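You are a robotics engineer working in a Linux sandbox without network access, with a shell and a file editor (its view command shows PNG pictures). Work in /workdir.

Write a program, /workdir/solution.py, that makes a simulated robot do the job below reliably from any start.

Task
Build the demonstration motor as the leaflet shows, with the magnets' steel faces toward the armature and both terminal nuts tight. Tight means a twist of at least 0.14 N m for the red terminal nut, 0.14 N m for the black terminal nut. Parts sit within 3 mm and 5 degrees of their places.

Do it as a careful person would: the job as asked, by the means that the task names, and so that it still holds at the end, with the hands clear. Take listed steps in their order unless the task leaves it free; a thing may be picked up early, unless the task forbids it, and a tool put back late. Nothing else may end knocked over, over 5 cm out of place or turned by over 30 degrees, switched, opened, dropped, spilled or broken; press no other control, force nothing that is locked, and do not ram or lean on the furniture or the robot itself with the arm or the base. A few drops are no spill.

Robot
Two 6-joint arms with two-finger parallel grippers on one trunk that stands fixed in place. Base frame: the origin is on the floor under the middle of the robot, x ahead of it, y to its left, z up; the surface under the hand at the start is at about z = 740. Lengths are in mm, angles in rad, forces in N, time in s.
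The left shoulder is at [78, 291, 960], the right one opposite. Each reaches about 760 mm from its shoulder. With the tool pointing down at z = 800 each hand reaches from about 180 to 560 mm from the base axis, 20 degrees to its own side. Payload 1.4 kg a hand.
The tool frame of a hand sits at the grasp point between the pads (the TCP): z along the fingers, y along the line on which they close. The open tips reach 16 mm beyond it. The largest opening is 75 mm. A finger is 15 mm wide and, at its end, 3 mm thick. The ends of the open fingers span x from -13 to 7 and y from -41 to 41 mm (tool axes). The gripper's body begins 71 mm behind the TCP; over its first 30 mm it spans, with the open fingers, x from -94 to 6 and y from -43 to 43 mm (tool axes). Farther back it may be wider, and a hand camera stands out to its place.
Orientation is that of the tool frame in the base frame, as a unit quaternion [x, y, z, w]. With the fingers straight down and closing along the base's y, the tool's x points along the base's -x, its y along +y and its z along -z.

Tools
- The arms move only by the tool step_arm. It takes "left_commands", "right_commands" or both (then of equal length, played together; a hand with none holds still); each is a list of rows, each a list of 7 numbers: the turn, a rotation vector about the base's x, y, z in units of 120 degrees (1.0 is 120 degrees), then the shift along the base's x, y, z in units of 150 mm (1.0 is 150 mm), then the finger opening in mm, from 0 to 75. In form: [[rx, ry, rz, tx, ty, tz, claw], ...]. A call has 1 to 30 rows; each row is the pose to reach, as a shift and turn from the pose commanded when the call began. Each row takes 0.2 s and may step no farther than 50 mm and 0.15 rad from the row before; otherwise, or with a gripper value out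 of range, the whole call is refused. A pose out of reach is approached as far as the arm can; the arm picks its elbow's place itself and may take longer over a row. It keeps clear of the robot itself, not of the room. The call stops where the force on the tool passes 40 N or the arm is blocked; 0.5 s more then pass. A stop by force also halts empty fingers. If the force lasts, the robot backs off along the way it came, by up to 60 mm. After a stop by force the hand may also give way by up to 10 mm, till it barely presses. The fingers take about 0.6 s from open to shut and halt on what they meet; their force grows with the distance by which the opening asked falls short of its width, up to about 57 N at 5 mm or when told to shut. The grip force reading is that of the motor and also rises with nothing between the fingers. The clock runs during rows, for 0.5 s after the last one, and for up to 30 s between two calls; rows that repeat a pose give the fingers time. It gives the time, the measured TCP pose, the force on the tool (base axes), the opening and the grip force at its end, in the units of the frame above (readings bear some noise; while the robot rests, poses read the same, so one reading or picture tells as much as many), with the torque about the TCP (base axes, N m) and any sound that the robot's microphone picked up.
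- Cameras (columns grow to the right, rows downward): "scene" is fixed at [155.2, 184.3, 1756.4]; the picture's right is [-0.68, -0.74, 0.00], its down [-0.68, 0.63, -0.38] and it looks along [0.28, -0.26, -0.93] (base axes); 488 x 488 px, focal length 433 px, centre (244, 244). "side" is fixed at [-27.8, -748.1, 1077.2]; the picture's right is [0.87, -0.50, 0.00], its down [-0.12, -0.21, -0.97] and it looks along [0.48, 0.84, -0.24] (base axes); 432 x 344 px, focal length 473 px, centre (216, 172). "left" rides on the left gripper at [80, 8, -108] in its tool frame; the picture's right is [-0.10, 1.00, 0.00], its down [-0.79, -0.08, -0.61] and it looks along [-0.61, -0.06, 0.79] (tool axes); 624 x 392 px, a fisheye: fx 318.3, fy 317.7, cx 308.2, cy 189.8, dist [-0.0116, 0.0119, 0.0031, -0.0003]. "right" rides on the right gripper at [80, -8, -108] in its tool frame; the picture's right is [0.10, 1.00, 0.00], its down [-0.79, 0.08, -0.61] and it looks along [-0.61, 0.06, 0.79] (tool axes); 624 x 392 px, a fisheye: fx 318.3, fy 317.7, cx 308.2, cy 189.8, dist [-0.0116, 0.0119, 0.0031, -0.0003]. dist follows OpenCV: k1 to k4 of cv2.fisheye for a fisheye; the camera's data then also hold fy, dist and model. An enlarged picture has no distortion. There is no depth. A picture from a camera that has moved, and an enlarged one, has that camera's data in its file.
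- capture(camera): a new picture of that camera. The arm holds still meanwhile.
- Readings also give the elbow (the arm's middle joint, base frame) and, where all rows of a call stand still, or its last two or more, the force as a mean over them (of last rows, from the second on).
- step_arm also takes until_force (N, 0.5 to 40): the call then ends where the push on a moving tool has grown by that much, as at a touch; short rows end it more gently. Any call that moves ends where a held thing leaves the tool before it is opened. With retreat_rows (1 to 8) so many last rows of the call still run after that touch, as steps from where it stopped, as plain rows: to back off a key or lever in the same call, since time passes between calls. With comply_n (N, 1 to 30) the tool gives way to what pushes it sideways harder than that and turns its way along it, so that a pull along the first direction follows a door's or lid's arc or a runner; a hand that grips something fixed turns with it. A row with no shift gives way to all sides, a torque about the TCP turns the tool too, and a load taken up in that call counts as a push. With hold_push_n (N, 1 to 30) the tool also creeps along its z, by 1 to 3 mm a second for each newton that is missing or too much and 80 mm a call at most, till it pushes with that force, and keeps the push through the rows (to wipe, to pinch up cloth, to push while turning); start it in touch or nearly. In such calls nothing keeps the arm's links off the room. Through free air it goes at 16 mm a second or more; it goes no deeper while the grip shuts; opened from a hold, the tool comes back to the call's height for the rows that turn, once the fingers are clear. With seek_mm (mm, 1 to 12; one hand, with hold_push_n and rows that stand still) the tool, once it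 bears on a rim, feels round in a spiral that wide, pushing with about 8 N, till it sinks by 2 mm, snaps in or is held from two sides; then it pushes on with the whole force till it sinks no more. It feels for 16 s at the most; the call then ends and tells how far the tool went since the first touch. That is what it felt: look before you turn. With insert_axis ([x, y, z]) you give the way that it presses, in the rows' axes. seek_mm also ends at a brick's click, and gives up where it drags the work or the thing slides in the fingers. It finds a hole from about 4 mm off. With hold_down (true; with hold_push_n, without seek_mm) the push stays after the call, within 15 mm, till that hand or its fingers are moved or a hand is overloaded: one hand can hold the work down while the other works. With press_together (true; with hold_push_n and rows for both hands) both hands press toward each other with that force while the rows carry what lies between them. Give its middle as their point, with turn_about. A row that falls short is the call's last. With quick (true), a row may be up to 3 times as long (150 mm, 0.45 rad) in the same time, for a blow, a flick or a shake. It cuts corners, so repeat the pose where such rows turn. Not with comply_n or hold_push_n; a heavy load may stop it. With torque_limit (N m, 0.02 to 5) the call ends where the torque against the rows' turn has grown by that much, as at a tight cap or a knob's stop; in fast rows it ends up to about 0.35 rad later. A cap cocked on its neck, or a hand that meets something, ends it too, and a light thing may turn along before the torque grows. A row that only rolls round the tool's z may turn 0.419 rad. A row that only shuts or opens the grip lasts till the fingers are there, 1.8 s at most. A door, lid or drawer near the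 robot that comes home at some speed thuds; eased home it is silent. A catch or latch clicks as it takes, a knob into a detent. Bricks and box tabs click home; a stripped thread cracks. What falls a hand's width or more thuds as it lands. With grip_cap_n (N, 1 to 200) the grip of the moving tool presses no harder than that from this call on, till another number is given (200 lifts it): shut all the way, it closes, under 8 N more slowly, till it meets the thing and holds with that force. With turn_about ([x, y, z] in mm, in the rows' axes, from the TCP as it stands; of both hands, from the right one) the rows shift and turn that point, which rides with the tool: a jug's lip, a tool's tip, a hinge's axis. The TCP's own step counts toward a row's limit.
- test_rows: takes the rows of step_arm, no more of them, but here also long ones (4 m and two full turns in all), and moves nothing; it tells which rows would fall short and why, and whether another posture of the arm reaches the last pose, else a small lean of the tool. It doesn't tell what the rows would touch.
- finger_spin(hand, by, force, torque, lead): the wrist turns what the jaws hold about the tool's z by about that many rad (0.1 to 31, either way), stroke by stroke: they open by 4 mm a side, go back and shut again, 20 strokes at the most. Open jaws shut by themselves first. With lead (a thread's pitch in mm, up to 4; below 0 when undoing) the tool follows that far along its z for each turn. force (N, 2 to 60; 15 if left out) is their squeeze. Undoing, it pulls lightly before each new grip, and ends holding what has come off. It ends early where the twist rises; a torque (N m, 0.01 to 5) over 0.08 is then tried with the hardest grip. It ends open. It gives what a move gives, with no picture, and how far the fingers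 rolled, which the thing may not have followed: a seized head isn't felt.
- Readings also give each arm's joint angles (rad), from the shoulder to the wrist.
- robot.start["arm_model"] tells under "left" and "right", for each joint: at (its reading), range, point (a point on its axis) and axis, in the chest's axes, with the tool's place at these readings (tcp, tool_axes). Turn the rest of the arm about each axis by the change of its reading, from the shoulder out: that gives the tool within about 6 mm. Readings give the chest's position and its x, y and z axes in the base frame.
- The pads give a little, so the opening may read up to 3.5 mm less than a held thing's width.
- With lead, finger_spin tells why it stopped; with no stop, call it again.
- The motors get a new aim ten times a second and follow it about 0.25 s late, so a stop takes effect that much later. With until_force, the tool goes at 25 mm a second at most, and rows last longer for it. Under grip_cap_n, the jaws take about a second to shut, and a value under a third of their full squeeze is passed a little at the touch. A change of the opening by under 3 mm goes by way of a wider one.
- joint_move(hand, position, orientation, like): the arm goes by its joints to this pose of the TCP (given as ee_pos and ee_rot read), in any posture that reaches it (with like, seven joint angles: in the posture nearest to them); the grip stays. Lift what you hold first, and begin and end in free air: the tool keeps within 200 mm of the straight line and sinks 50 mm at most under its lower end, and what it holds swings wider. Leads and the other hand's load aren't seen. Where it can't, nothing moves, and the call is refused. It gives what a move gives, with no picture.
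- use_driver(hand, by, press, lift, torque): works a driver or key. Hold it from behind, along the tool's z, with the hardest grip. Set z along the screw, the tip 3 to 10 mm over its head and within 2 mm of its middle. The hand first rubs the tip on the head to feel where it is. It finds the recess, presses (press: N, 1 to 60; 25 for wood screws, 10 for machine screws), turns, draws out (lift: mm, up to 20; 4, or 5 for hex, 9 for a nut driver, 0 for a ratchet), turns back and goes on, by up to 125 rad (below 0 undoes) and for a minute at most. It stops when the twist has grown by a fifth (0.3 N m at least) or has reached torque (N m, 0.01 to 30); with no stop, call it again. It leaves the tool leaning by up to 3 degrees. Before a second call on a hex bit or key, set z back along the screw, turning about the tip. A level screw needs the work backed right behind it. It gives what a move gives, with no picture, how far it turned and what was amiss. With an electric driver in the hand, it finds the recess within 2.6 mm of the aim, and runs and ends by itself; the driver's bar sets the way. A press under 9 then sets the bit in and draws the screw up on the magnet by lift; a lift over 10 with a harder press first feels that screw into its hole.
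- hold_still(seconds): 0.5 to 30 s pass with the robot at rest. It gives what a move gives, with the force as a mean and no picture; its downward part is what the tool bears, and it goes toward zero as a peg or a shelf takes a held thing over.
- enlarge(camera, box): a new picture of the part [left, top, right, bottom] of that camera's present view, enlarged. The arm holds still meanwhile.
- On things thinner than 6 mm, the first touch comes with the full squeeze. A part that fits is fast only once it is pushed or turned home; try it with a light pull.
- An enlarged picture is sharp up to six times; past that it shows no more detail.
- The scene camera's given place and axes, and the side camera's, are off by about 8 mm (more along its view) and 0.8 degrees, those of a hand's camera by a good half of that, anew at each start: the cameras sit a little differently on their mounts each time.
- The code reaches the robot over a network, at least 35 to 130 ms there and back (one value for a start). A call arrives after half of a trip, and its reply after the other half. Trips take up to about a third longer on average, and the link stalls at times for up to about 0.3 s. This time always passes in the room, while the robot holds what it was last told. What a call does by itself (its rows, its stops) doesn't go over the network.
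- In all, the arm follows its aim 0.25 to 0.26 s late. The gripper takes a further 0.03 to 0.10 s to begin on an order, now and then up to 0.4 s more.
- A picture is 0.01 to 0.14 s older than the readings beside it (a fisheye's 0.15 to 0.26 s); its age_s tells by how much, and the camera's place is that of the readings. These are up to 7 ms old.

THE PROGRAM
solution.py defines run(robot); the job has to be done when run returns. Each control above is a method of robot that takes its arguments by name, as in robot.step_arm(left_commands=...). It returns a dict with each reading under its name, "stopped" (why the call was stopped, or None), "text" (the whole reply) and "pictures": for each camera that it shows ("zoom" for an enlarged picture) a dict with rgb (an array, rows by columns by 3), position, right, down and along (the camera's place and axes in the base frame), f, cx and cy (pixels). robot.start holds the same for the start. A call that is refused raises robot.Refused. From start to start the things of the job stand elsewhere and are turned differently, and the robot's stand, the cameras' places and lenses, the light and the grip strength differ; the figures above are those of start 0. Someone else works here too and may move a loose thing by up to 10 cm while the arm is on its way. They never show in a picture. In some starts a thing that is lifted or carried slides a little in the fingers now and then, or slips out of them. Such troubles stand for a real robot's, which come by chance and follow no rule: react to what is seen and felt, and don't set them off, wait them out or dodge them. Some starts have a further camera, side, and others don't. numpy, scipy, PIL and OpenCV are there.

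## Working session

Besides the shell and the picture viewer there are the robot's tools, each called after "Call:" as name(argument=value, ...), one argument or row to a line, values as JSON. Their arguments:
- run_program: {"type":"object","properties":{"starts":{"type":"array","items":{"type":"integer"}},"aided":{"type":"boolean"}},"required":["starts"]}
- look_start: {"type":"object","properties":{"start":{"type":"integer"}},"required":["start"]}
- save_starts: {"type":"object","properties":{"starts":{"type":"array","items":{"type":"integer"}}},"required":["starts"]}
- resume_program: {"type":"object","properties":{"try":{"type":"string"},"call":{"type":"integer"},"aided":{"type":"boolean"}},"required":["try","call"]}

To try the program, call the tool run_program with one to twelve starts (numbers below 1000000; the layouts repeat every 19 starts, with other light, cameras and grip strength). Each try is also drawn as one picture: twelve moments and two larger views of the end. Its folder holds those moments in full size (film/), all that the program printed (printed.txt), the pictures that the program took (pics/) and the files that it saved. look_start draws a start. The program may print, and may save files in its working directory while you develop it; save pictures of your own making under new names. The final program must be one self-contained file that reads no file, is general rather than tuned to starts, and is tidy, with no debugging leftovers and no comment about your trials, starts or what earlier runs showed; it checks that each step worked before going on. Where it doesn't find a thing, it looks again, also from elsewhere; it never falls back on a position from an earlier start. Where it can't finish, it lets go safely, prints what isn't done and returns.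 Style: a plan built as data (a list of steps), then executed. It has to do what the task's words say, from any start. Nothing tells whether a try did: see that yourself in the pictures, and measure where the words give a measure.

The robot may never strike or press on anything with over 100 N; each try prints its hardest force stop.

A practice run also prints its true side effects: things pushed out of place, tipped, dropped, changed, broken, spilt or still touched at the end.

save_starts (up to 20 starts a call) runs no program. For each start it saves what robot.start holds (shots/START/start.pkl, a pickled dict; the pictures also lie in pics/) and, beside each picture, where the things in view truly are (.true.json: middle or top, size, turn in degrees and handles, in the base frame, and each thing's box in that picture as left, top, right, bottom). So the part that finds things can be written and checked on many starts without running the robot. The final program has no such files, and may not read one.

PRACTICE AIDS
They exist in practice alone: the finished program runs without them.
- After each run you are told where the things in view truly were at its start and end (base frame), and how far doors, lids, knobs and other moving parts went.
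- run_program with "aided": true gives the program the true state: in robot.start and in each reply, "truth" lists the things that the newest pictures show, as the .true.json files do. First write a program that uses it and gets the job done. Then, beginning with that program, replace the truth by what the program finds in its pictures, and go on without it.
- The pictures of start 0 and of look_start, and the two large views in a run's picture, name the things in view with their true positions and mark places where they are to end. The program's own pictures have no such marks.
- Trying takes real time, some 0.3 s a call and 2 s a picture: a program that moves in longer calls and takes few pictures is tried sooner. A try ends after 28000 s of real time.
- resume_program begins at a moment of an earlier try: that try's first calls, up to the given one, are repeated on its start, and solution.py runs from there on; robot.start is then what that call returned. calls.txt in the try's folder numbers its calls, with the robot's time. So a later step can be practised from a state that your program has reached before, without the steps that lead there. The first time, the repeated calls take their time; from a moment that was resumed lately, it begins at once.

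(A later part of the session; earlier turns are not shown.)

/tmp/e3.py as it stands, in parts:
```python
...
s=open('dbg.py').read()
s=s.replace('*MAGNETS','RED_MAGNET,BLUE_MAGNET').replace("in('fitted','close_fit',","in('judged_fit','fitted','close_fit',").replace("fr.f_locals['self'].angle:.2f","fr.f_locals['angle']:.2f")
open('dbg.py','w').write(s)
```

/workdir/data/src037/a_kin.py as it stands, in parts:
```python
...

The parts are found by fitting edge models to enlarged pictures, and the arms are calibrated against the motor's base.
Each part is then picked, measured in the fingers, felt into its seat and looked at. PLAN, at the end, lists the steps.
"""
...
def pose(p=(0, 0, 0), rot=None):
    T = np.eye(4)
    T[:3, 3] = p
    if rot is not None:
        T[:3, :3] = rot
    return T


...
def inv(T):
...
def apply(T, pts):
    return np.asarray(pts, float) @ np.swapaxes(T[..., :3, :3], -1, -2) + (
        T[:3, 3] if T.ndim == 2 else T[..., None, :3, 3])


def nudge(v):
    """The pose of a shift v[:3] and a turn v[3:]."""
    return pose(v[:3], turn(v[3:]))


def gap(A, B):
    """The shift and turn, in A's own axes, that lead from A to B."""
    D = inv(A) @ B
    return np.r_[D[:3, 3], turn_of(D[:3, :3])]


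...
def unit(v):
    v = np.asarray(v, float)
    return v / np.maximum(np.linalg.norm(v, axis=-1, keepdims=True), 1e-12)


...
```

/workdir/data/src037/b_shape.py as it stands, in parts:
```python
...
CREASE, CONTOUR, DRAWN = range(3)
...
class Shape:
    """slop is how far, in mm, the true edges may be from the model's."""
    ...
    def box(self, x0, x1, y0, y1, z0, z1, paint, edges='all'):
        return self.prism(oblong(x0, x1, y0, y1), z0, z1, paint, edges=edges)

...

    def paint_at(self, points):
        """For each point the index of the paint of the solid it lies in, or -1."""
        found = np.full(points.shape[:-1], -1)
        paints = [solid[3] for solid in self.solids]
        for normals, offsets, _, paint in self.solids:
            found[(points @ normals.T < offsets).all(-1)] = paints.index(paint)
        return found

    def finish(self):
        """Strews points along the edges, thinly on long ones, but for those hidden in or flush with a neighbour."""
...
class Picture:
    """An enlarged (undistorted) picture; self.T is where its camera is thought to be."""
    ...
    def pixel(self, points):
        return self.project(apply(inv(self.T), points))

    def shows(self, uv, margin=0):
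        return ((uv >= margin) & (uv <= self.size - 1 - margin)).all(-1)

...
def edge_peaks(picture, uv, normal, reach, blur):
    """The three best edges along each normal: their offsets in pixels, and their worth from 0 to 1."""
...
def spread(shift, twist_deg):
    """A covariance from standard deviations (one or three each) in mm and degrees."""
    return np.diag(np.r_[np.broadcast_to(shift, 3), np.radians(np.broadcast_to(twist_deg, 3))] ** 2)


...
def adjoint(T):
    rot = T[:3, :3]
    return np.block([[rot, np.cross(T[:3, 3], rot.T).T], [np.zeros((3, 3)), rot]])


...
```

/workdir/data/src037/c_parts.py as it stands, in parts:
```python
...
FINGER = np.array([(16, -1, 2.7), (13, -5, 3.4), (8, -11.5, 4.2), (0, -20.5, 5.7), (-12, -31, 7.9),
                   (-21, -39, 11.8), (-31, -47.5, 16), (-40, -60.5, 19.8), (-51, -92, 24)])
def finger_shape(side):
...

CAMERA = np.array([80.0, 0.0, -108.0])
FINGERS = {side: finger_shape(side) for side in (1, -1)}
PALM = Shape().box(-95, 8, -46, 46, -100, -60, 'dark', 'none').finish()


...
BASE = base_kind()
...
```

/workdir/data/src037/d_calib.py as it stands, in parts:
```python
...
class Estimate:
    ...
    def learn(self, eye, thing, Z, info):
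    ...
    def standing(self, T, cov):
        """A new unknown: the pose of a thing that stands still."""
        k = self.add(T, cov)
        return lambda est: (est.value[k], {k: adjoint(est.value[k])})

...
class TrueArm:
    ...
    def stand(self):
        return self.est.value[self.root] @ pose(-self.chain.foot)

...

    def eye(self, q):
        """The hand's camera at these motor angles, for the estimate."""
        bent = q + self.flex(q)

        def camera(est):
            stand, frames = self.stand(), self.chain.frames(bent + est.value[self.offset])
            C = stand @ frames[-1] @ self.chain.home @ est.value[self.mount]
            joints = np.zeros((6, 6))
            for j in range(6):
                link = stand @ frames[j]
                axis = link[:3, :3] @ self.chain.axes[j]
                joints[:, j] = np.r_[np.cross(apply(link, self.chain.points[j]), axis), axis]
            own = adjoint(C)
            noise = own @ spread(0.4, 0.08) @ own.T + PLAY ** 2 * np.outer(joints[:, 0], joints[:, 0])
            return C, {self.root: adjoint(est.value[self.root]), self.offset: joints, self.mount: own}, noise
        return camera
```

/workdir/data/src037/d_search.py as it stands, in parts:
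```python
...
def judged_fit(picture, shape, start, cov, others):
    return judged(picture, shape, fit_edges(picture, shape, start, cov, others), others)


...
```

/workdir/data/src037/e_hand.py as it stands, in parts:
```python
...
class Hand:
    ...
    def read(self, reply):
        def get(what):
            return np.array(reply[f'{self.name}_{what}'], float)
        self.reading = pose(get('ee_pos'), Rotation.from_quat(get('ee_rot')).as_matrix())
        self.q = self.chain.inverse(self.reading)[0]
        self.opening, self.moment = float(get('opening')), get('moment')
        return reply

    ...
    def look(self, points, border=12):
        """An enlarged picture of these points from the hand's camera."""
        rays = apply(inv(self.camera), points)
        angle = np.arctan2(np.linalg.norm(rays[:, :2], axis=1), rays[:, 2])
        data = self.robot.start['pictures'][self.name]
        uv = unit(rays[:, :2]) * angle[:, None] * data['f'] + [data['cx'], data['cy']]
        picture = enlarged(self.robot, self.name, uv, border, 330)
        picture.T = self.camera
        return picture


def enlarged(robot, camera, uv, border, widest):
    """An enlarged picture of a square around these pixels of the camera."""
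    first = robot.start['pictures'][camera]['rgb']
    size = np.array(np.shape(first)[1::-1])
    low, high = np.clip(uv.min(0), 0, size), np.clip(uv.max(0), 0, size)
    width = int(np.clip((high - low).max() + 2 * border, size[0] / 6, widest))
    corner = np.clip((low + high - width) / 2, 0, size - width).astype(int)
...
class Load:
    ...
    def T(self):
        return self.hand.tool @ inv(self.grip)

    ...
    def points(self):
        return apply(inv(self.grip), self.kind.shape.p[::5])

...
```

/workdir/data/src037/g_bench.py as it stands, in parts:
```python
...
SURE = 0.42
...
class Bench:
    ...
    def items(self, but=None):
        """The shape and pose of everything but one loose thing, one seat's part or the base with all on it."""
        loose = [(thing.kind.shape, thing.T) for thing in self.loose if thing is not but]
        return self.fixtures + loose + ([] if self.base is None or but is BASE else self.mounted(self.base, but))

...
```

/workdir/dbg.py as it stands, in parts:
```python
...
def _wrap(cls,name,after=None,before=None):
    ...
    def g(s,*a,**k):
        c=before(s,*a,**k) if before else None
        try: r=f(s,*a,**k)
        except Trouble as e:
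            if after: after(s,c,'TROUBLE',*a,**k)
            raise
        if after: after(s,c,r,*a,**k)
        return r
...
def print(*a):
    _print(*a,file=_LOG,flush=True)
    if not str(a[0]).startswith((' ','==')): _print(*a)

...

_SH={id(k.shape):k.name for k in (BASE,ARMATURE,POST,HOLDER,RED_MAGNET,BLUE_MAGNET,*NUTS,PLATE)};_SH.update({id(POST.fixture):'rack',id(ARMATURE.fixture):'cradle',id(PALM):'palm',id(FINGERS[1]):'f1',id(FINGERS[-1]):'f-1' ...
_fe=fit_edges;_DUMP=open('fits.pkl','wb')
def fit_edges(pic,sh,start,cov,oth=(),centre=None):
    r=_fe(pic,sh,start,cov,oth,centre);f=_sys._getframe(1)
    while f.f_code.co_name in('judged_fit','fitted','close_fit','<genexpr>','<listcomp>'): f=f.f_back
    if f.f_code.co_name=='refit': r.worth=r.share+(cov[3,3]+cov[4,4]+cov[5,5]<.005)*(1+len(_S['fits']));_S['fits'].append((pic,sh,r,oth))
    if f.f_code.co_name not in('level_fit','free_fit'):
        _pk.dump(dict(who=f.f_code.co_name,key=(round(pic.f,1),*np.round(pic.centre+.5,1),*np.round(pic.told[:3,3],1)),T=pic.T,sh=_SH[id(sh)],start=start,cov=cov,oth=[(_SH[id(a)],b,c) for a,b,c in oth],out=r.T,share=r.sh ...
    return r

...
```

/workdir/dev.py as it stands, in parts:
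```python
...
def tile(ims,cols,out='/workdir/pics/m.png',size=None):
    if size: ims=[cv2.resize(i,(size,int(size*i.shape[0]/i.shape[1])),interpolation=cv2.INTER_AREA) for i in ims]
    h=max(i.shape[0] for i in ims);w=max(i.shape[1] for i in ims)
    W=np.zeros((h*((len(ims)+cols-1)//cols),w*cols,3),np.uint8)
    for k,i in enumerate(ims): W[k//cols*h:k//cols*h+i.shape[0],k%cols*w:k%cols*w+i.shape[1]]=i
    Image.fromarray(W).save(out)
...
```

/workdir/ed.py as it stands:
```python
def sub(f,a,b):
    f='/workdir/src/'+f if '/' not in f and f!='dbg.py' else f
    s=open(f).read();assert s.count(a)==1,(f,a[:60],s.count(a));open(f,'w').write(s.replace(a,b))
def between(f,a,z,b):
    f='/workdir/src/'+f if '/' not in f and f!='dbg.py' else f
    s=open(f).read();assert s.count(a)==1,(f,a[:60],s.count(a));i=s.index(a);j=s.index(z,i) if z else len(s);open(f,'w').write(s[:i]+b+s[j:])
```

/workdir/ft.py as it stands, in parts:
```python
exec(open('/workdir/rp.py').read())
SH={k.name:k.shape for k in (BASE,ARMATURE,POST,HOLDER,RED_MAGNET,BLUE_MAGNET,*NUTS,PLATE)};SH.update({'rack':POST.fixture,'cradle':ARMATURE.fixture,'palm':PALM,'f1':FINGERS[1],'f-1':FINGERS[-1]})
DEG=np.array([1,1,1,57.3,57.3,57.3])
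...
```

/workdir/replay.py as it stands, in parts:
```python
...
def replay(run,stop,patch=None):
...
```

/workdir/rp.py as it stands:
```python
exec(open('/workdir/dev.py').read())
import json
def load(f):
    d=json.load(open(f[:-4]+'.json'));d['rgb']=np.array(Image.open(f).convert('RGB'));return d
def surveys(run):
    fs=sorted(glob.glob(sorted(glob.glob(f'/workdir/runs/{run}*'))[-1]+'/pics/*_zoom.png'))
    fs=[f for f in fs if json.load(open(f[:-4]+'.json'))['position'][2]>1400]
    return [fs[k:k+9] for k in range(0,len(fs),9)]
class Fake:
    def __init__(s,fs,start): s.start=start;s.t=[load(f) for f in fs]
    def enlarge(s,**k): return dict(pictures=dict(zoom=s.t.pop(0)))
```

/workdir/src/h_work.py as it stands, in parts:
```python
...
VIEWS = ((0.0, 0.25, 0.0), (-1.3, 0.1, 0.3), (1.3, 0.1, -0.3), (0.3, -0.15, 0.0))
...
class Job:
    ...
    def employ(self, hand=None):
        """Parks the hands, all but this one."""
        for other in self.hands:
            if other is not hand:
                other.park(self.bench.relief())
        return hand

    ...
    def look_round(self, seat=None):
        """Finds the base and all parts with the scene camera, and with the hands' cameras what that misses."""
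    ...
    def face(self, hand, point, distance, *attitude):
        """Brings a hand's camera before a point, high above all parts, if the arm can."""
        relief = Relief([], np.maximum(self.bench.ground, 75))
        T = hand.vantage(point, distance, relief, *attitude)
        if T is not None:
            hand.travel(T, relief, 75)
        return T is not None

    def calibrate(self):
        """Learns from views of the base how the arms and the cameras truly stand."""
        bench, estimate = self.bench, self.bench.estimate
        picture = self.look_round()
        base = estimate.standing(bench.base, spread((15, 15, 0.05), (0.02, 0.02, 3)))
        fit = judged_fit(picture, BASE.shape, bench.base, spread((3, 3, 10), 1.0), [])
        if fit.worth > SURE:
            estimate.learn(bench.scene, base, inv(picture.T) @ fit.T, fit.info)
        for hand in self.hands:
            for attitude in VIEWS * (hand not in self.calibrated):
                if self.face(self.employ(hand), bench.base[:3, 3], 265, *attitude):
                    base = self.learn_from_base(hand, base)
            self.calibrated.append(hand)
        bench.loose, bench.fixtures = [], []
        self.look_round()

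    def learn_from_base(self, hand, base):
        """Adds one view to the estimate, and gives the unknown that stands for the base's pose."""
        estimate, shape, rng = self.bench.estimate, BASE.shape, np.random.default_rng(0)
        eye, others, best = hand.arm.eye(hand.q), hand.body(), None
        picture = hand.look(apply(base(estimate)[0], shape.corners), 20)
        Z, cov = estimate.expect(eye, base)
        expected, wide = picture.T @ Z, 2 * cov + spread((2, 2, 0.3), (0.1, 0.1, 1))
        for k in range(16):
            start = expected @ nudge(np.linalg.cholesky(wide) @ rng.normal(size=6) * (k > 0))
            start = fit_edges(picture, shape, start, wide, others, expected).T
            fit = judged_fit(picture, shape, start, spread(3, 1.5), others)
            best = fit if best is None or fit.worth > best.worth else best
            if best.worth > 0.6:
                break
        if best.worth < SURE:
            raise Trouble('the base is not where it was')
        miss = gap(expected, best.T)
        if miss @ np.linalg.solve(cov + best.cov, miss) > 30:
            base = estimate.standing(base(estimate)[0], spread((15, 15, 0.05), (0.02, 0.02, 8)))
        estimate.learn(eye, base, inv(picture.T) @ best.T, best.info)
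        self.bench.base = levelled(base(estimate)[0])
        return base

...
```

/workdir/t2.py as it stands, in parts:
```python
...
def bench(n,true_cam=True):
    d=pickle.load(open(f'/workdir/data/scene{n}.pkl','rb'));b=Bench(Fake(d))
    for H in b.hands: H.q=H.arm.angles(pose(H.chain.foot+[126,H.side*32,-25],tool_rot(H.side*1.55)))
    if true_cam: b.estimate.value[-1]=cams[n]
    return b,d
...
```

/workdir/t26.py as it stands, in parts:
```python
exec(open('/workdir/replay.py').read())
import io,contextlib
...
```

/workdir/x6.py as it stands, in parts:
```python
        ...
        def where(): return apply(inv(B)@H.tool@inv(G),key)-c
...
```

```bash
cd /workdir; cat > t31.py <<'E'
# collects, for each logged run, the calibration pictures with the tool pose and the hand-eye mount
exec(open('/workdir/replay.py').read())
import io,contextlib
for r in sys.argv[1:]:
    out=[]
    class Done(Stop): pass
    def patch(g):
        look=g['Hand'].look
        def lk(s,*a):
            p=look(s,*a);out.append(dict(hand=s.name,rgb=p.rgb.clip(0,255).astype(np.uint8),f=p.f,centre=p.centre,op=s.opening,told=g['inv'](s.reading)@p.told));return p
        g['Hand'].look=lk
        lr=g['Job'].look_round
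        def l2(s,*a):
            if len(s.calibrated)==2: raise Done()
            return lr(s,*a)
        g['Job'].look_round=l2
    try:
        with contextlib.redirect_stdout(io.StringIO()): g=replay(r,200,patch)
    except Exception as e: print(r,'ERR',e);continue
    est=g['JOB'].bench.estimate
    M={h.name:(est.prior[h.arm.mount],est.value[h.arm.mount],est.cov[6*h.arm.mount:6*h.arm.mount+6,6*h.arm.mount:6*h.arm.mount+6]) for h in g['JOB'].hands}
    pickle.dump((out,M),open(f'/workdir/data/cal_{r}.pkl','wb'))
    for h,(p,v,c) in M.items(): print(r,h,(v-p)[:3,3],'sd',np.sqrt(np.diag(v[:3,:3]@c[:3,:3]@v[:3,:3].T)))
E
A=$(ls -d runs/039_* runs/034_* runs/035_* | xargs -n1 basename); set -- $A; export OMP_NUM_THREADS=1 OPENBLAS_NUM_THREADS=1; (python3 t31.py $(echo $A | cut -d' ' -f1-11) > /tmp/c1.txt 2>&1 &  python3 t31.py $(echo $A | cut -d' ' -f12-) > /tmp/c2.txt 2>&1; wait); cat /tmp/c1.txt /tmp/c2.txt
```

```text
034_start61 left [-4.5  0.8  1.2] sd [0.5 1.  1.7]
034_start61 right [ 5.   0.6 -3.6] sd [0.5 1.1 1.7]
034_start62 left [ 1.1  1.7 -2.7] sd [0.5 1.  1.5]
034_start62 right [-0.8  2.1 -3.6] sd [0.5 1.  1.5]
034_start63 left [2.4 0.  0.3] sd [0.5 1.  1.5]
034_start63 right [-4.3 -3.1  4.4] sd [0.5 1.  1.6]
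034_start64 left [-4.7 -1.5  5.2] sd [0.5 1.  1.5]
034_start64 right [ 3.   2.6 -6.7] sd [0.5 1.  1.5]
034_start65 left [ 1.3  0.5 -4.6] sd [0.5 1.  1.6]
034_start65 right [ 1.6  2.6 -2.1] sd [0.5 1.  1.5]
034_start66 left [ 0.8 -0.1 -3.9] sd [0.5 1.  1.6]
034_start66 right [ 6.2 -1.7  0.2] sd [0.5 1.1 1.5]
034_start67 left [-2.   1.  -4.5] sd [0.5 1.  1.3]
034_start67 right [-1.1 -3.7  3.9] sd [0.5 1.  1.6]
034_start68 left [ 0.5 -2.2 -2.6] sd [0.5 1.  1.5]
034_start68 right [-7.4 -1.2 -0.5] sd [0.5 1.  1.6]
035_start51 left [  6.8  -1.4 -10.2] sd [0.5 1.1 1.7]
035_start51 right [-3.7 -1.1 -6.2] sd [0.5 1.  1.7]
035_start52 left [ 1.8 -3.7 -0.9] sd [0.5 1.1 1.7]
035_start52 right [ 4.8 -1.4 -5.6] sd [0.6 1.1 1.7]
035_start54 left [-1.7 -2.   0.5] sd [0.5 1.  1.8]
035_start54 right [ 5.6 -1.9 -9.2] sd [0.6 1.1 1.8]
035_start56 left [-0.7  1.  -1.2] sd [0.5 1.  1.8]
035_start56 right [ 5.9  1.2 -4.2] sd [0.6 1.1 1.7]
035_start57 left [-2.3 -2.4  2.8] sd [0.5 1.  1.5]
035_start57 right [ 1.8 -1.9  8.2] sd [0.6 1.1 4. ]
035_start58 left [ 3.9 -0.6 -4.2] sd [0.5 1.  1.5]
035_start58 right [-0.2  0.7  1.1] sd [0.5 1.  1.7]
035_start59 left [-6.8 -0.4  5.6] sd [0.5 1.  1.6]
035_start59 right [ 1.4 -2.1 -0.7] sd [0.5 1.  1.6]
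035_start60 left [-1.3 -2.7 -1.2] sd [0.5 1.  2.1]
035_start60 right [4.6 0.6 1.1] sd [0.5 1.1 1.6]
039_start71 left [-2.1 -4.2  2.6] sd [0.5 1.  1.6]
039_start71 right [ 4.7 -0.5  6.8] sd [0.5 1.1 1.6]
039_start74 left [ 3.1  4.4 -7.4] sd [0.5 1.1 1.6]
039_start74 right [-3.2  3.6  6.4] sd [0.5 1.  1.5]
039_start76 left [ 4.8  3.6 -1.7] sd [0.5 1.1 1.5]
039_start76 right [ 1.8 -2.4  5.8] sd [0.6 1.1 4. ]
039_start77 left [-4.   6.8  1.4] sd [0.5 1.  1.6]
039_start77 right [ 0.2 -0.6 -4.5] sd [0.5 1.  1.7]
039_start78 left [-0.3  4.6 -0. ] sd [0.5 1.  1.6]
039_start78 right [-7.8 -1.7  6.5] sd [0.5 1.  1.6]
039_start79 left [ 5.  -2.6 -8.4] sd [0.6 1.1 1.9]
039_start79 right [ 2.2  1.7 -4.6] sd [0.5 1.  1.6]
039_start80 left [ 1.2 -0.4  2.6] sd [0.5 1.  1.7]
039_start80 right [-1.7  1.7  0.6] sd [0.5 1.  1.7]
039_start81 left [-2.7 -0.9 -0.9] sd [0.5 1.  1.5]
039_start81 right [0.7 3.6 1.3] sd [0.5 1.  1.5]
```

```bash
cd /workdir; cat > t32.py <<'E'
exec(open('/workdir/dev.py').read())
def views(r):
    out,M=pickle.load(open(f'/workdir/data/cal_{r}.pkl','rb'))
    for o in out:
        p=Picture(dict(rgb=o['rgb'],f=o['f'],cx=o['centre'][0]+.5,cy=o['centre'][1]+.5,position=[0,0,0],right=[1,0,0],down=[0,1,0],along=[0,0,1]))
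        p.T=M[o['hand']][1];p.op=o['op'];p.hand=o['hand'];p.M=M[o['hand']];p.told=o['told'];yield p
if len(sys.argv)>1 and sys.argv[0]=='t32.py':
    ims=[]
    for r,k in (a.split(':') for a in sys.argv[1:]):
        p=list(views(r))[int(k)];print(p.rgb.shape,p.f,p.op)
        for side in (1,-1):
            pts=np.array([(x,side*(p.op/2+y),z) for z,back,th in FINGER[:5] for x,y in ((6.2,0),(6.2,th),(back,0),(back,.6*th))])
            uv=p.pixel(pts);c=uv[0].astype(int)+[0,25];K=3
            im=cv2.getRectSubPix(p.rgb,(100,100),(float(c[0])-.5,float(c[1])-.5));im=cv2.resize(255*(im/255)**.6,None,fx=K,fy=K,interpolation=cv2.INTER_CUBIC).clip(0,255)
            for i,u in enumerate(uv): cv2.circle(im,tuple(((u-c+50.5)*K).astype(int).tolist()),2,[(255,0,0),(0,255,255),(255,255,0),(255,0,255)][i%4],-1)
            ims.append(im.astype(np.uint8))
    tile(ims,4)
E
python3 t32.py 039_start76:4 039_start76:6 039_start76:0 039_start80:0 039_start80:5 034_start62:4
```

```text
(624, 624, 3) 608.3 74.8
(624, 624, 3) 583.9 74.8
(624, 624, 3) 496.5 74.9
(624, 624, 3) 554.7 75.0
(624, 624, 3) 586.8 75.0
(624, 624, 3) 515.0 75.1
```

View /workdir/pics/m.png

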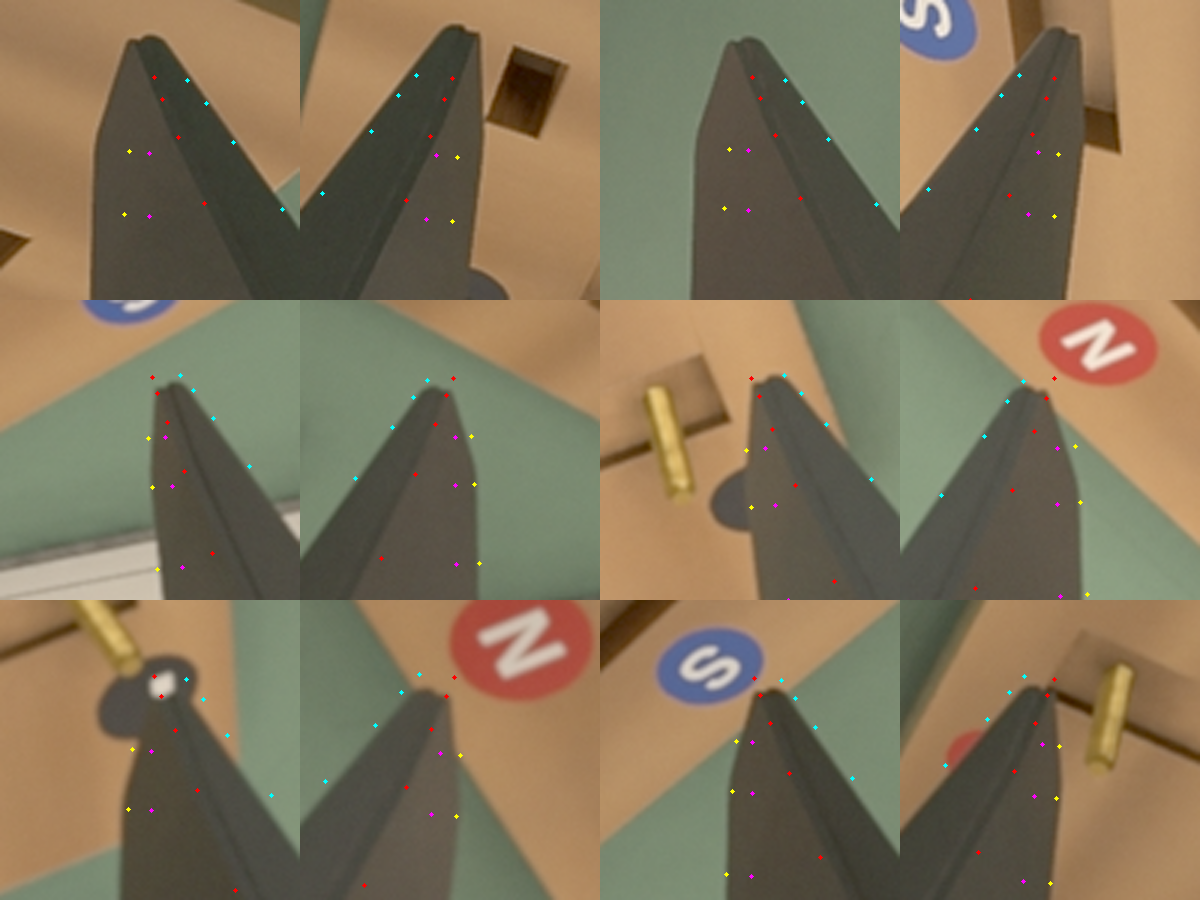

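```bash
cd /workdir; cat > t33.py <<'E'
exec(open('/workdir/t32.py').read())
from scipy.optimize import least_squares
def outline(v): return np.array([(6.2,v[0],-14),(6.2,v[1],0),(6.2,v[2],14.6),(6.2,v[3],v[4]),(6.2,0,v[5]),(v[6],0,v[7]),(v[8],0,0),(v[9],0,-14)])
def tips(v):
    s=Shape(0.15).box(-95,8,-46,46,-100,-60,'dark','none');n=unit(CAMERA)
    for side in (1,-1):
        P=(outline(v)+(0,37.5,0))*(1,side,1);s.lines+=[(a,b,n,n,DRAWN) for a,b in zip(P,P[1:])]
    return s.finish()
v=np.array([8.2,5.7,3.0,1.8,15.6,14.8,-6,15.5,-21,-33.])
runs=[os.path.basename(f)[4:-4] for f in sorted(glob.glob('data/cal_*.pkl'))]
S=np.array([(i,s) for i,n in enumerate((8,10,1,1,7,12,8)) for s in (np.arange(n)+.5)/n]);I=S[:,0].astype(int)
def pts(v):
    O=outline(v);P=O[I]+S[:,1:]*(O[I+1]-O[I]);t=unit(O[I+1]-O[I])
    return np.vstack([(P+(0,37.5,0))*(1,s,1) for s in (1,-1)]),np.vstack([t*(1,s,1) for s in (1,-1)])
pics=[(r,p) for r in runs for p in views(r) if p.shows(p.pixel(pts(v)[0]),12).all()]
print(len(pics))
for it in range(3):
    sh=tips(v);obs=[]
    for r,p in pics:
        p.T=p.M[1];f=fit_edges(p,sh,np.eye(4),spread((4,4,5),0.15));p.share=f.share
        if f.share<.5: continue
        C=inv(f.T)@p.T;p.T=C;P,t=pts(v);uv=p.pixel(P);a=unit(p.pixel(P+.1*t)-uv);n=np.c_[-a[:,1],a[:,0]]
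        off,w=edge_peaks(p,uv,n,5,0);obs.append((r,p,uv+n*off[:,:1],n,w[:,0]>.6,C))
    print('share',np.percentile([p.share for _,p in pics],(0,10,50,90)),len(obs))
    keys=sorted({(r,p.hand) for r,p,*_ in obs});M={(r,p.hand):p.M for r,p,*_ in obs}
    x0=np.r_[v,np.concatenate([gap(M[k][1],next(C for r,p,_,_,_,C in obs if (r,p.hand)==k)) for k in keys])]
    def res(x):
        P=pts(x[:10])[0];out=[(x[:10]-v)*.05]
        for j,k in enumerate(keys): out.append(np.linalg.cholesky(np.linalg.inv(M[k][2])).T@x[10+6*j:16+6*j])
        for r,p,uv,n,ok,_ in obs:
            j=keys.index((r,p.hand));p.T=p.M[1]@nudge(x[10+6*j:16+6*j]);e=((p.pixel(P)-uv)*n).sum(1)*ok
            out.append(e/np.sqrt(1+(e/.7)**2)**.5*.8)
        return np.concatenate(out)
    x=least_squares(res,x0,max_nfev=8).x;v=x[:10];print(v)
D=np.array([((M[k][1]@nudge(x[10+6*j:16+6*j]))-M[k][1])[:3,3] for j,k in enumerate(keys)])
for k,d in zip(keys,D):
    if abs(d).max()>2.2: print(k,d)
print('mean',D.mean(0),'sd',D.std(0),len(D))
E=[]
for r,p,uv,n,ok,_ in obs:
    j=keys.index((r,p.hand));p.T=p.M[1]@nudge(x[10+6*j:16+6*j]);E.append(np.where(ok,((p.pixel(pts(v)[0])-uv)*n).sum(1),np.nan))
print(np.nanmedian(E,0).round(1));print(np.nanstd(E,0).round(1).mean())
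E
time python3 t33.py
```

```text
166
share [0.55 0.56 0.59 0.64] 166
[  7.78   4.91   2.38   1.62  12.51  14.76  -5.84  14.19 -17.69 -26.11]
share [0.82 0.87 0.91 0.93] 166
[  7.63   5.06   2.42  -0.09  13.7   14.55  -5.24  14.63 -18.13 -27.05]
share [0.85 0.92 0.95 0.96] 166
[  7.6    5.04   2.41   0.77  13.41  14.46  -5.14  14.57 -18.13 -27.03]
('035_start52', 'left') [-0.04  0.03 -3.12]
('035_start57', 'right') [ 1.06 -0.12 -8.45]
('035_start60', 'left') [-0.9   0.96  3.94]
('039_start71', 'left') [ 0.09  0.7  -3.42]
('039_start76', 'right') [  0.92  -1.14 -10.69]
mean [-0.14  0.11 -0.32] sd [0.39 0.52 2.29] 48
[-0.4  0.1  0.1  0.1  0.1  0.1  0.   0.  -0.  -0.  -0.  -0.  -0.1 -0.1 -0.1 -0.1 -0.1  0.4  0.  -0.8  0.2 -0.1 -0.1 -0.  -0.  -0.   0.1  0.1 -0.  -0.  -0.  -0.  -0.
 -0.  -0.  -0.1 -0.1 -0.1  0.   0.   0.   0.1  0.1  0.1  0.1  0.1  0.1  0.4 -0.1 -0.1 -0.1 -0.1 -0.1 -0.  -0.   0.   0.   0.   0.1  0.1  0.1  0.1  0.1  0.1 -0.3  0.
 -0.7 -0.2  0.1  0.1  0.   0.  -0.  -0.1 -0.1 -0.  -0.   0.   0.   0.   0.   0.   0.   0.   0.  -0.  -0.  -0.  -0.  -0.   0.   0.   0.   0. ]
0.3989361702127659
real	1m7.458s
user	1m25.012s
sys	0m2.805s
```

```bash
cd /workdir; cat > /tmp/e3.py <<'E'
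from ed import *
sub('b_shape.py','''    def paint_at(self, points):''','''    def wire(self, points, facing):
        """A line through space that is seen from one side."""
        self.lines += [(a, b, facing, facing, DRAWN) for a, b in zip(points, points[1:])]
        return self

    def paint_at(self, points):''')
sub('c_parts.py','''CAMERA = np.array([80.0, 0.0, -108.0])
FINGERS = {side: finger_shape(side) for side in (1, -1)}
PALM = Shape().box(-95, 8, -46, 46, -100, -60, 'dark', 'none').finish()
''','''def palm_shape():
    return Shape(0.15).box(-95, 8, -46, 46, -100, -60, 'dark', 'none')


def fingertips_shape():
    """The outline of the wide open fingertips, as their own camera sees it."""
    outline = np.array([(6.2, 45.1, -14), (6.2, 42.55, 0), (6.2, 39.9, 14.6), (6.2, 37.5, 14.4),
                        (-5.15, 37.5, 14.55), (-18.1, 37.5, 0), (-27, 37.5, -14)])
    return palm_shape().wire(outline, unit(CAMERA)).wire(outline * (1, -1, 1), unit(CAMERA)).finish()


CAMERA = np.array([80.0, 0.0, -108.0])
FINGERS = {side: finger_shape(side) for side in (1, -1)}
PALM, FINGERTIPS = palm_shape().finish(), fingertips_shape()
''')
sub('d_calib.py','''    def eye(self, q):''','''    def learn_mount(self, Z, info):
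        """Adds a sighting, by the hand's camera, of the tool itself."""
        def camera(est):
            return est.value[self.mount], {self.mount: adjoint(est.value[self.mount])}, spread(0.4, 2.0)
        self.est.learn(camera, lambda _: (np.eye(4), {}), Z, info)

    def eye(self, q):''')
between('h_work.py','''    def calibrate(self):''','''    def learn_from_base(self''','''    def calibrate(self):
        """Learns from views of the base and of the fingertips how the arms and the cameras truly stand."""
        bench, base = self.bench, self.learn_from_scene()
        for hand in self.hands:
            for attitude in VIEWS * (hand not in self.calibrated):
                if self.face(self.employ(hand), bench.base[:3, 3], 265, *attitude):
                    hand.see_fingertips()
                    base = self.learn_from_base(hand, base)
            self.calibrated.append(hand)
        bench.loose, bench.fixtures = [], []
        self.look_round()

    def learn_from_scene(self):
        """Adds the scene camera's view to the estimate, and gives the unknown that stands for the base's pose."""
        bench, picture = self.bench, self.look_round()
        base = bench.estimate.standing(bench.base, spread((15, 15, 0.05), (0.02, 0.02, 3)))
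        fit = judged_fit(picture, BASE.shape, bench.base, spread((3, 3, 10), 1.0), [])
        if fit.worth > SURE:
            bench.estimate.learn(bench.scene, base, inv(picture.T) @ fit.T, fit.info)
        return base

''')
sub('h_work.py','''"""Adds one view to the estimate, and gives''','''"""Adds a hand's view to the estimate, and gives''')
sub('e_hand.py','''        picture.T = self.camera
        return picture
''','''        picture.T = self.camera
        return picture

    def see_fingertips(self):
        """Learns how the camera sits on the hand from where it sees the wide open fingertips."""
        picture = self.look(apply(self.tool, FINGERTIPS.p), 25)
        fit = fit_edges(picture, FINGERTIPS, self.tool, spread((5, 5, 7), 0.5))
        if fit.share > 0.7:
            self.arm.learn_mount(inv(picture.T) @ fit.T, fit.info)
''')
sub('a_kin.py','calibrated against the motor\'s base.\nEach part','calibrated on the motor\'s base.\nEach part') if False else None
E
PYTHONPATH=. python3 /tmp/e3.py; sed -i "s/_SH.update({id(POST.fixture)/_SH.update({id(FINGERTIPS):'tips',id(POST.fixture)/" dbg.py; sed -i "s/SH.update({'rack'/SH.update({'tips':FINGERTIPS,'rack'/" ft.py
cat >> dbg.py <<'E'
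def _ft(s,c,r):
    e=s.arm.est;k=s.arm.mount;print('  calib tips',s.name,(e.value[k]-e.prior[k])[:3,3],len(e.sightings)-c,s.opening)
_wrap(Hand,'see_fingertips',_ft,lambda s:len(s.arm.est.sightings))
E
cat > t34.py <<'E'
exec(open('/workdir/t32.py').read())
runs=[os.path.basename(f)[4:-4] for f in sorted(glob.glob('data/cal_*.pkl'))];sh=[];res={}
for r in runs:
    for p in views(r):
        if not p.shows(p.pixel(FINGERTIPS.p),12).all(): continue
        p.T=p.M[0];f=fit_edges(p,FINGERTIPS,np.eye(4),spread((5,5,7),.5));sh.append(f.share)
        res.setdefault((r,p.hand),[]).append(apply(inv(p.M[0])@f.T,np.array([0,0,10.]))-apply(inv(p.M[1]),np.array([0,0,10.])))
print(np.sort(sh)[:8],np.median(sh),len(sh))
S=np.array([np.std(v,0) for v in res.values()]);print('scatter within a hand',S.mean(0),S.max(0))
D=np.array([np.mean(v,0) for v in res.values()]);print(np.median(D,0),D.std(0))
E
python3 t34.py; ./mk.sh
```

```text
[0.85 0.86 0.88 0.88 0.89 0.89 0.89 0.89] 0.9413331747055054 171
scatter within a hand [0.02 0.03 0.02] [0.05 0.08 0.08]
[-0.06 -0.19 -0.03] [0.24 1.21 1.99]
```

```bash
cd /workdir && ls && wc -l src/*.py solution.py && awk 'length>120 {print FILENAME": "FNR}' src/*.py solution.py && cat mk.sh && free -m && ls runs | tail -5
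```

```text
__pycache__
an4.py
an7.py
cal.pkl
cal1.py
cal2.py
cal3.py
cal4.py
cal5.py
cal7.pkl
data
dbg.py
dev.py
drop.py
ed.py
exp1.py
exp2.py
exp3.py
exp4.py
exp7.py
exphead.py
fing.py
fing2.py
ft.py
geo.py
lay.py
lg.sh
mk.sh
mont.py
parts1.py
pics
pre.py
r1.py
r10.py
r2.py
r3.py
r4.py
r5.py
r6.py
r7.py
r8.py
r9.py
rect.py
replay.py
rp.py
runs
shots
solution.py
src
start0
t1.py
t10.py
t11.py
t12.py
t13.py
t14.py
t15.py
t16.py
t17.py
t18.py
t19.py
t2.out
t2.py
t20.py
t21.py
t22.py
t23.py
t24.py
t25.py
t26.py
t27.py
t28.py
t29.py
t3.py
t30.py
t31.py
t32.py
t33.py
t34.py
t4.py
t5.py
t6.py
t7.py
t8.py
t8b.py
t9.py
tw.py
vm.py
x5.py
x6.py
x7.py
x8.py
xa.py
xhead.py
xr.py
   168 src/a_kin.py
   398 src/b_shape.py
   226 src/c_parts.py
   133 src/d_calib.py
    38 src/d_relief.py
   246 src/d_search.py
   300 src/e_hand.py
   220 src/f_plan.py
   227 src/g_bench.py
   538 src/h_work.py
    62 src/i_run.py
  2556 solution.py
  5112 total
#!/bin/sh
# mk.sh: final build; mk.sh d: with debug log
cd /workdir && cat src/*.py > solution.py && { [ -z "$1" ] || cat dbg.py >> solution.py; } && python3 -m py_compile solution.py
               total        used        free      shared  buff/cache   available
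Mem:            3984         361        3291          13         562        3622
Swap:              0           0           0
039_start77
039_start78
039_start79
039_start80
039_start81
```

```bash
cd /workdir && sed -n 1,40p solution.py && cat src/d_calib.py
```

```text
"""Builds the demonstration motor of the leaflet.

The parts are found by fitting edge models to enlarged pictures, and the arms are calibrated against the motor's base.
Each part is then picked, measured in the fingers, felt into its seat and looked at. PLAN, at the end, lists the steps.
"""
from contextlib import suppress

import numpy as np
import cv2
from scipy import ndimage
from scipy.spatial.transform import Rotation

HANDS = ('left', 'right')
TABLE = 740.0
UP = np.array([0.0, 0.0, 1.0])


# ----------------------------------------------------------------------------
# Rigid poses (4 x 4 matrices, mm)
# ----------------------------------------------------------------------------

def pose(p=(0, 0, 0), rot=None):
    T = np.eye(4)
    T[:3, 3] = p
    if rot is not None:
        T[:3, :3] = rot
    return T


def turn(v):
    return Rotation.from_rotvec(v).as_matrix()


def turn_of(rot):
    return Rotation.from_matrix(rot).as_rotvec()


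def flat(x, y, yaw, z=TABLE):
    return pose((x, y, z), turn((0, 0, yaw)))



# ----------------------------------------------------------------------------
# Calibration: one least-squares estimate of both arms, the cameras and the things on the table
# ----------------------------------------------------------------------------

LINK_MASSES = (1.24, 0.85, 0.46, 0.35, 0.75)
FLEX = np.radians([0.0, 0.04, 0.02, 0.45, 0.7, 0.0])
PLAY = np.radians(0.13)


class Estimate:
    """Unknown poses and joint offsets with their priors, and the sightings that tie them together."""

    def __init__(self):
        self.value, self.prior, self.weight, self.sightings = [], [], [], []
        self.cov = np.zeros((0, 0))

    def add(self, value, cov):
        self.value.append(value)
        self.prior.append(value)
        self.weight.append(np.linalg.inv(cov))
        self.cov = np.pad(self.cov, (0, 6))
        self.cov[-6:, -6:] = cov
        return len(self.value) - 1

    def relate(self, eye, thing):
        """The thing's pose as the eye should see it, and how that moves with the unknowns."""
        C, slopes, noise = eye(self)
        T, own = thing(self)
        back = adjoint(inv(T))
        J = np.zeros((6, len(self.cov)))
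        for sign, parts in ((-1, slopes), (1, own)):
            for k, M in parts.items():
                J[:, 6 * k:6 * k + 6] += sign * back @ M
        return inv(C) @ T, J, back @ noise @ back.T

    def expect(self, eye, thing):
        Z, J, noise = self.relate(eye, thing)
        return Z, J @ self.cov @ J.T + noise

    def learn(self, eye, thing, Z, info):
        self.sightings.append((eye, thing, Z, info))
        for _ in range(5):
            A, b = np.zeros_like(self.cov), np.zeros(len(self.cov))
            for k, (value, prior, weight) in enumerate(zip(self.value, self.prior, self.weight)):
                A[6 * k:6 * k + 6, 6 * k:6 * k + 6] = weight
                b[6 * k:6 * k + 6] = weight @ (prior - value if value.ndim == 1 else gap(value, prior))
            for eye, thing, Z, info in self.sightings:
                expected, J, noise = self.relate(eye, thing)
                W = np.linalg.solve(np.eye(6) + info @ noise, info)
                miss = gap(expected, Z)
                if Z is not self.sightings[-1][2]:
                    W = W / (1 + miss @ W @ miss / 40)
                A += J.T @ W @ J
                b += J.T @ W @ miss
            self.cov = np.linalg.inv(A)
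            step = (self.cov @ b).reshape(-1, 6)
            self.value = [v + s if v.ndim == 1 else v @ nudge(s) for v, s in zip(self.value, step)]
            if np.abs(step[:, 3:]).max() < 0.004:
                break

    def standing(self, T, cov):
        """A new unknown: the pose of a thing that stands still."""
        k = self.add(T, cov)
        return lambda est: (est.value[k], {k: adjoint(est.value[k])})

    def fixed_camera(self, told):
        k = self.add(told, spread((8, 8, 12), 0.9))
        return lambda est: (est.value[k], {k: adjoint(est.value[k])}, np.zeros((6, 6)))


class TrueArm:
    """Where an arm truly is for given motor angles."""

    def __init__(self, estimate, chain, mount):
        self.est, self.chain = estimate, chain
        self.root = estimate.add(pose(chain.foot), spread((4, 4, 2), (0.4, 0.5, 0.05)))
        self.offset = estimate.add(np.zeros(6), np.diag(np.radians([2.5, 1, 1, 2.5, 2, 2.5]) ** 2))
        self.mount = estimate.add(mount, spread((4.5, 4.5, 6), 0.45))

    def flex(self, q):
        """How far the joints give under the weight of the links."""
        chain, frames = self.chain, self.chain.frames(q)
        p = chain.points
        centres = ((p[1] + p[2]) / 2, (p[2] + p[3]) / 2, p[4], p[5], p[5] + 50 * chain.home[:3, 2])
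        weights = [(apply(frames[k + 2], c), 9.81e-3 * m) for k, (c, m) in enumerate(zip(centres, LINK_MASSES))]
        torque = np.zeros(6)
        for j in range(1, 5):
            axis, point = frames[j][:3, :3] @ chain.axes[j], apply(frames[j], p[j])
            torque[j] = -sum(w * np.cross(axis, c - point)[2] for c, w in weights[j - 1:])
        return FLEX * torque

    def stand(self):
        return self.est.value[self.root] @ pose(-self.chain.foot)

    def tool(self, q):
        return self.stand() @ self.chain.forward(q + self.flex(q) + self.est.value[self.offset])

    def angles(self, T):
        """The motor angles that bring the tool truly to T."""
        q = self.chain.inverse(inv(self.stand()) @ T)[0] - self.est.value[self.offset]
        return q - self.flex(q)

    def room(self, T):
        """For many true poses: rough motor angles, and their distance from the joints' limits."""
        q, room = self.chain.inverse(inv(self.stand()) @ T)
        q = q - self.est.value[self.offset]
        limits = self.chain.range
        return q, np.minimum(room, np.minimum(q - limits[:, 0], limits[:, 1] - q).min(-1))

    def learn_mount(self, Z, info):
        """Adds a sighting, by the hand's camera, of the tool itself."""
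        def camera(est):
            return est.value[self.mount], {self.mount: adjoint(est.value[self.mount])}, spread(0.4, 2.0)
        self.est.learn(camera, lambda _: (np.eye(4), {}), Z, info)

    def eye(self, q):
        """The hand's camera at these motor angles, for the estimate."""
        bent = q + self.flex(q)

        def camera(est):
            stand, frames = self.stand(), self.chain.frames(bent + est.value[self.offset])
            C = stand @ frames[-1] @ self.chain.home @ est.value[self.mount]
            joints = np.zeros((6, 6))
            for j in range(6):
                link = stand @ frames[j]
                axis = link[:3, :3] @ self.chain.axes[j]
                joints[:, j] = np.r_[np.cross(apply(link, self.chain.points[j]), axis), axis]
            own = adjoint(C)
            noise = own @ spread(0.4, 0.08) @ own.T + PLAY ** 2 * np.outer(joints[:, 0], joints[:, 0])
            return C, {self.root: adjoint(est.value[self.root]), self.offset: joints, self.mount: own}, noise
        return camera
```

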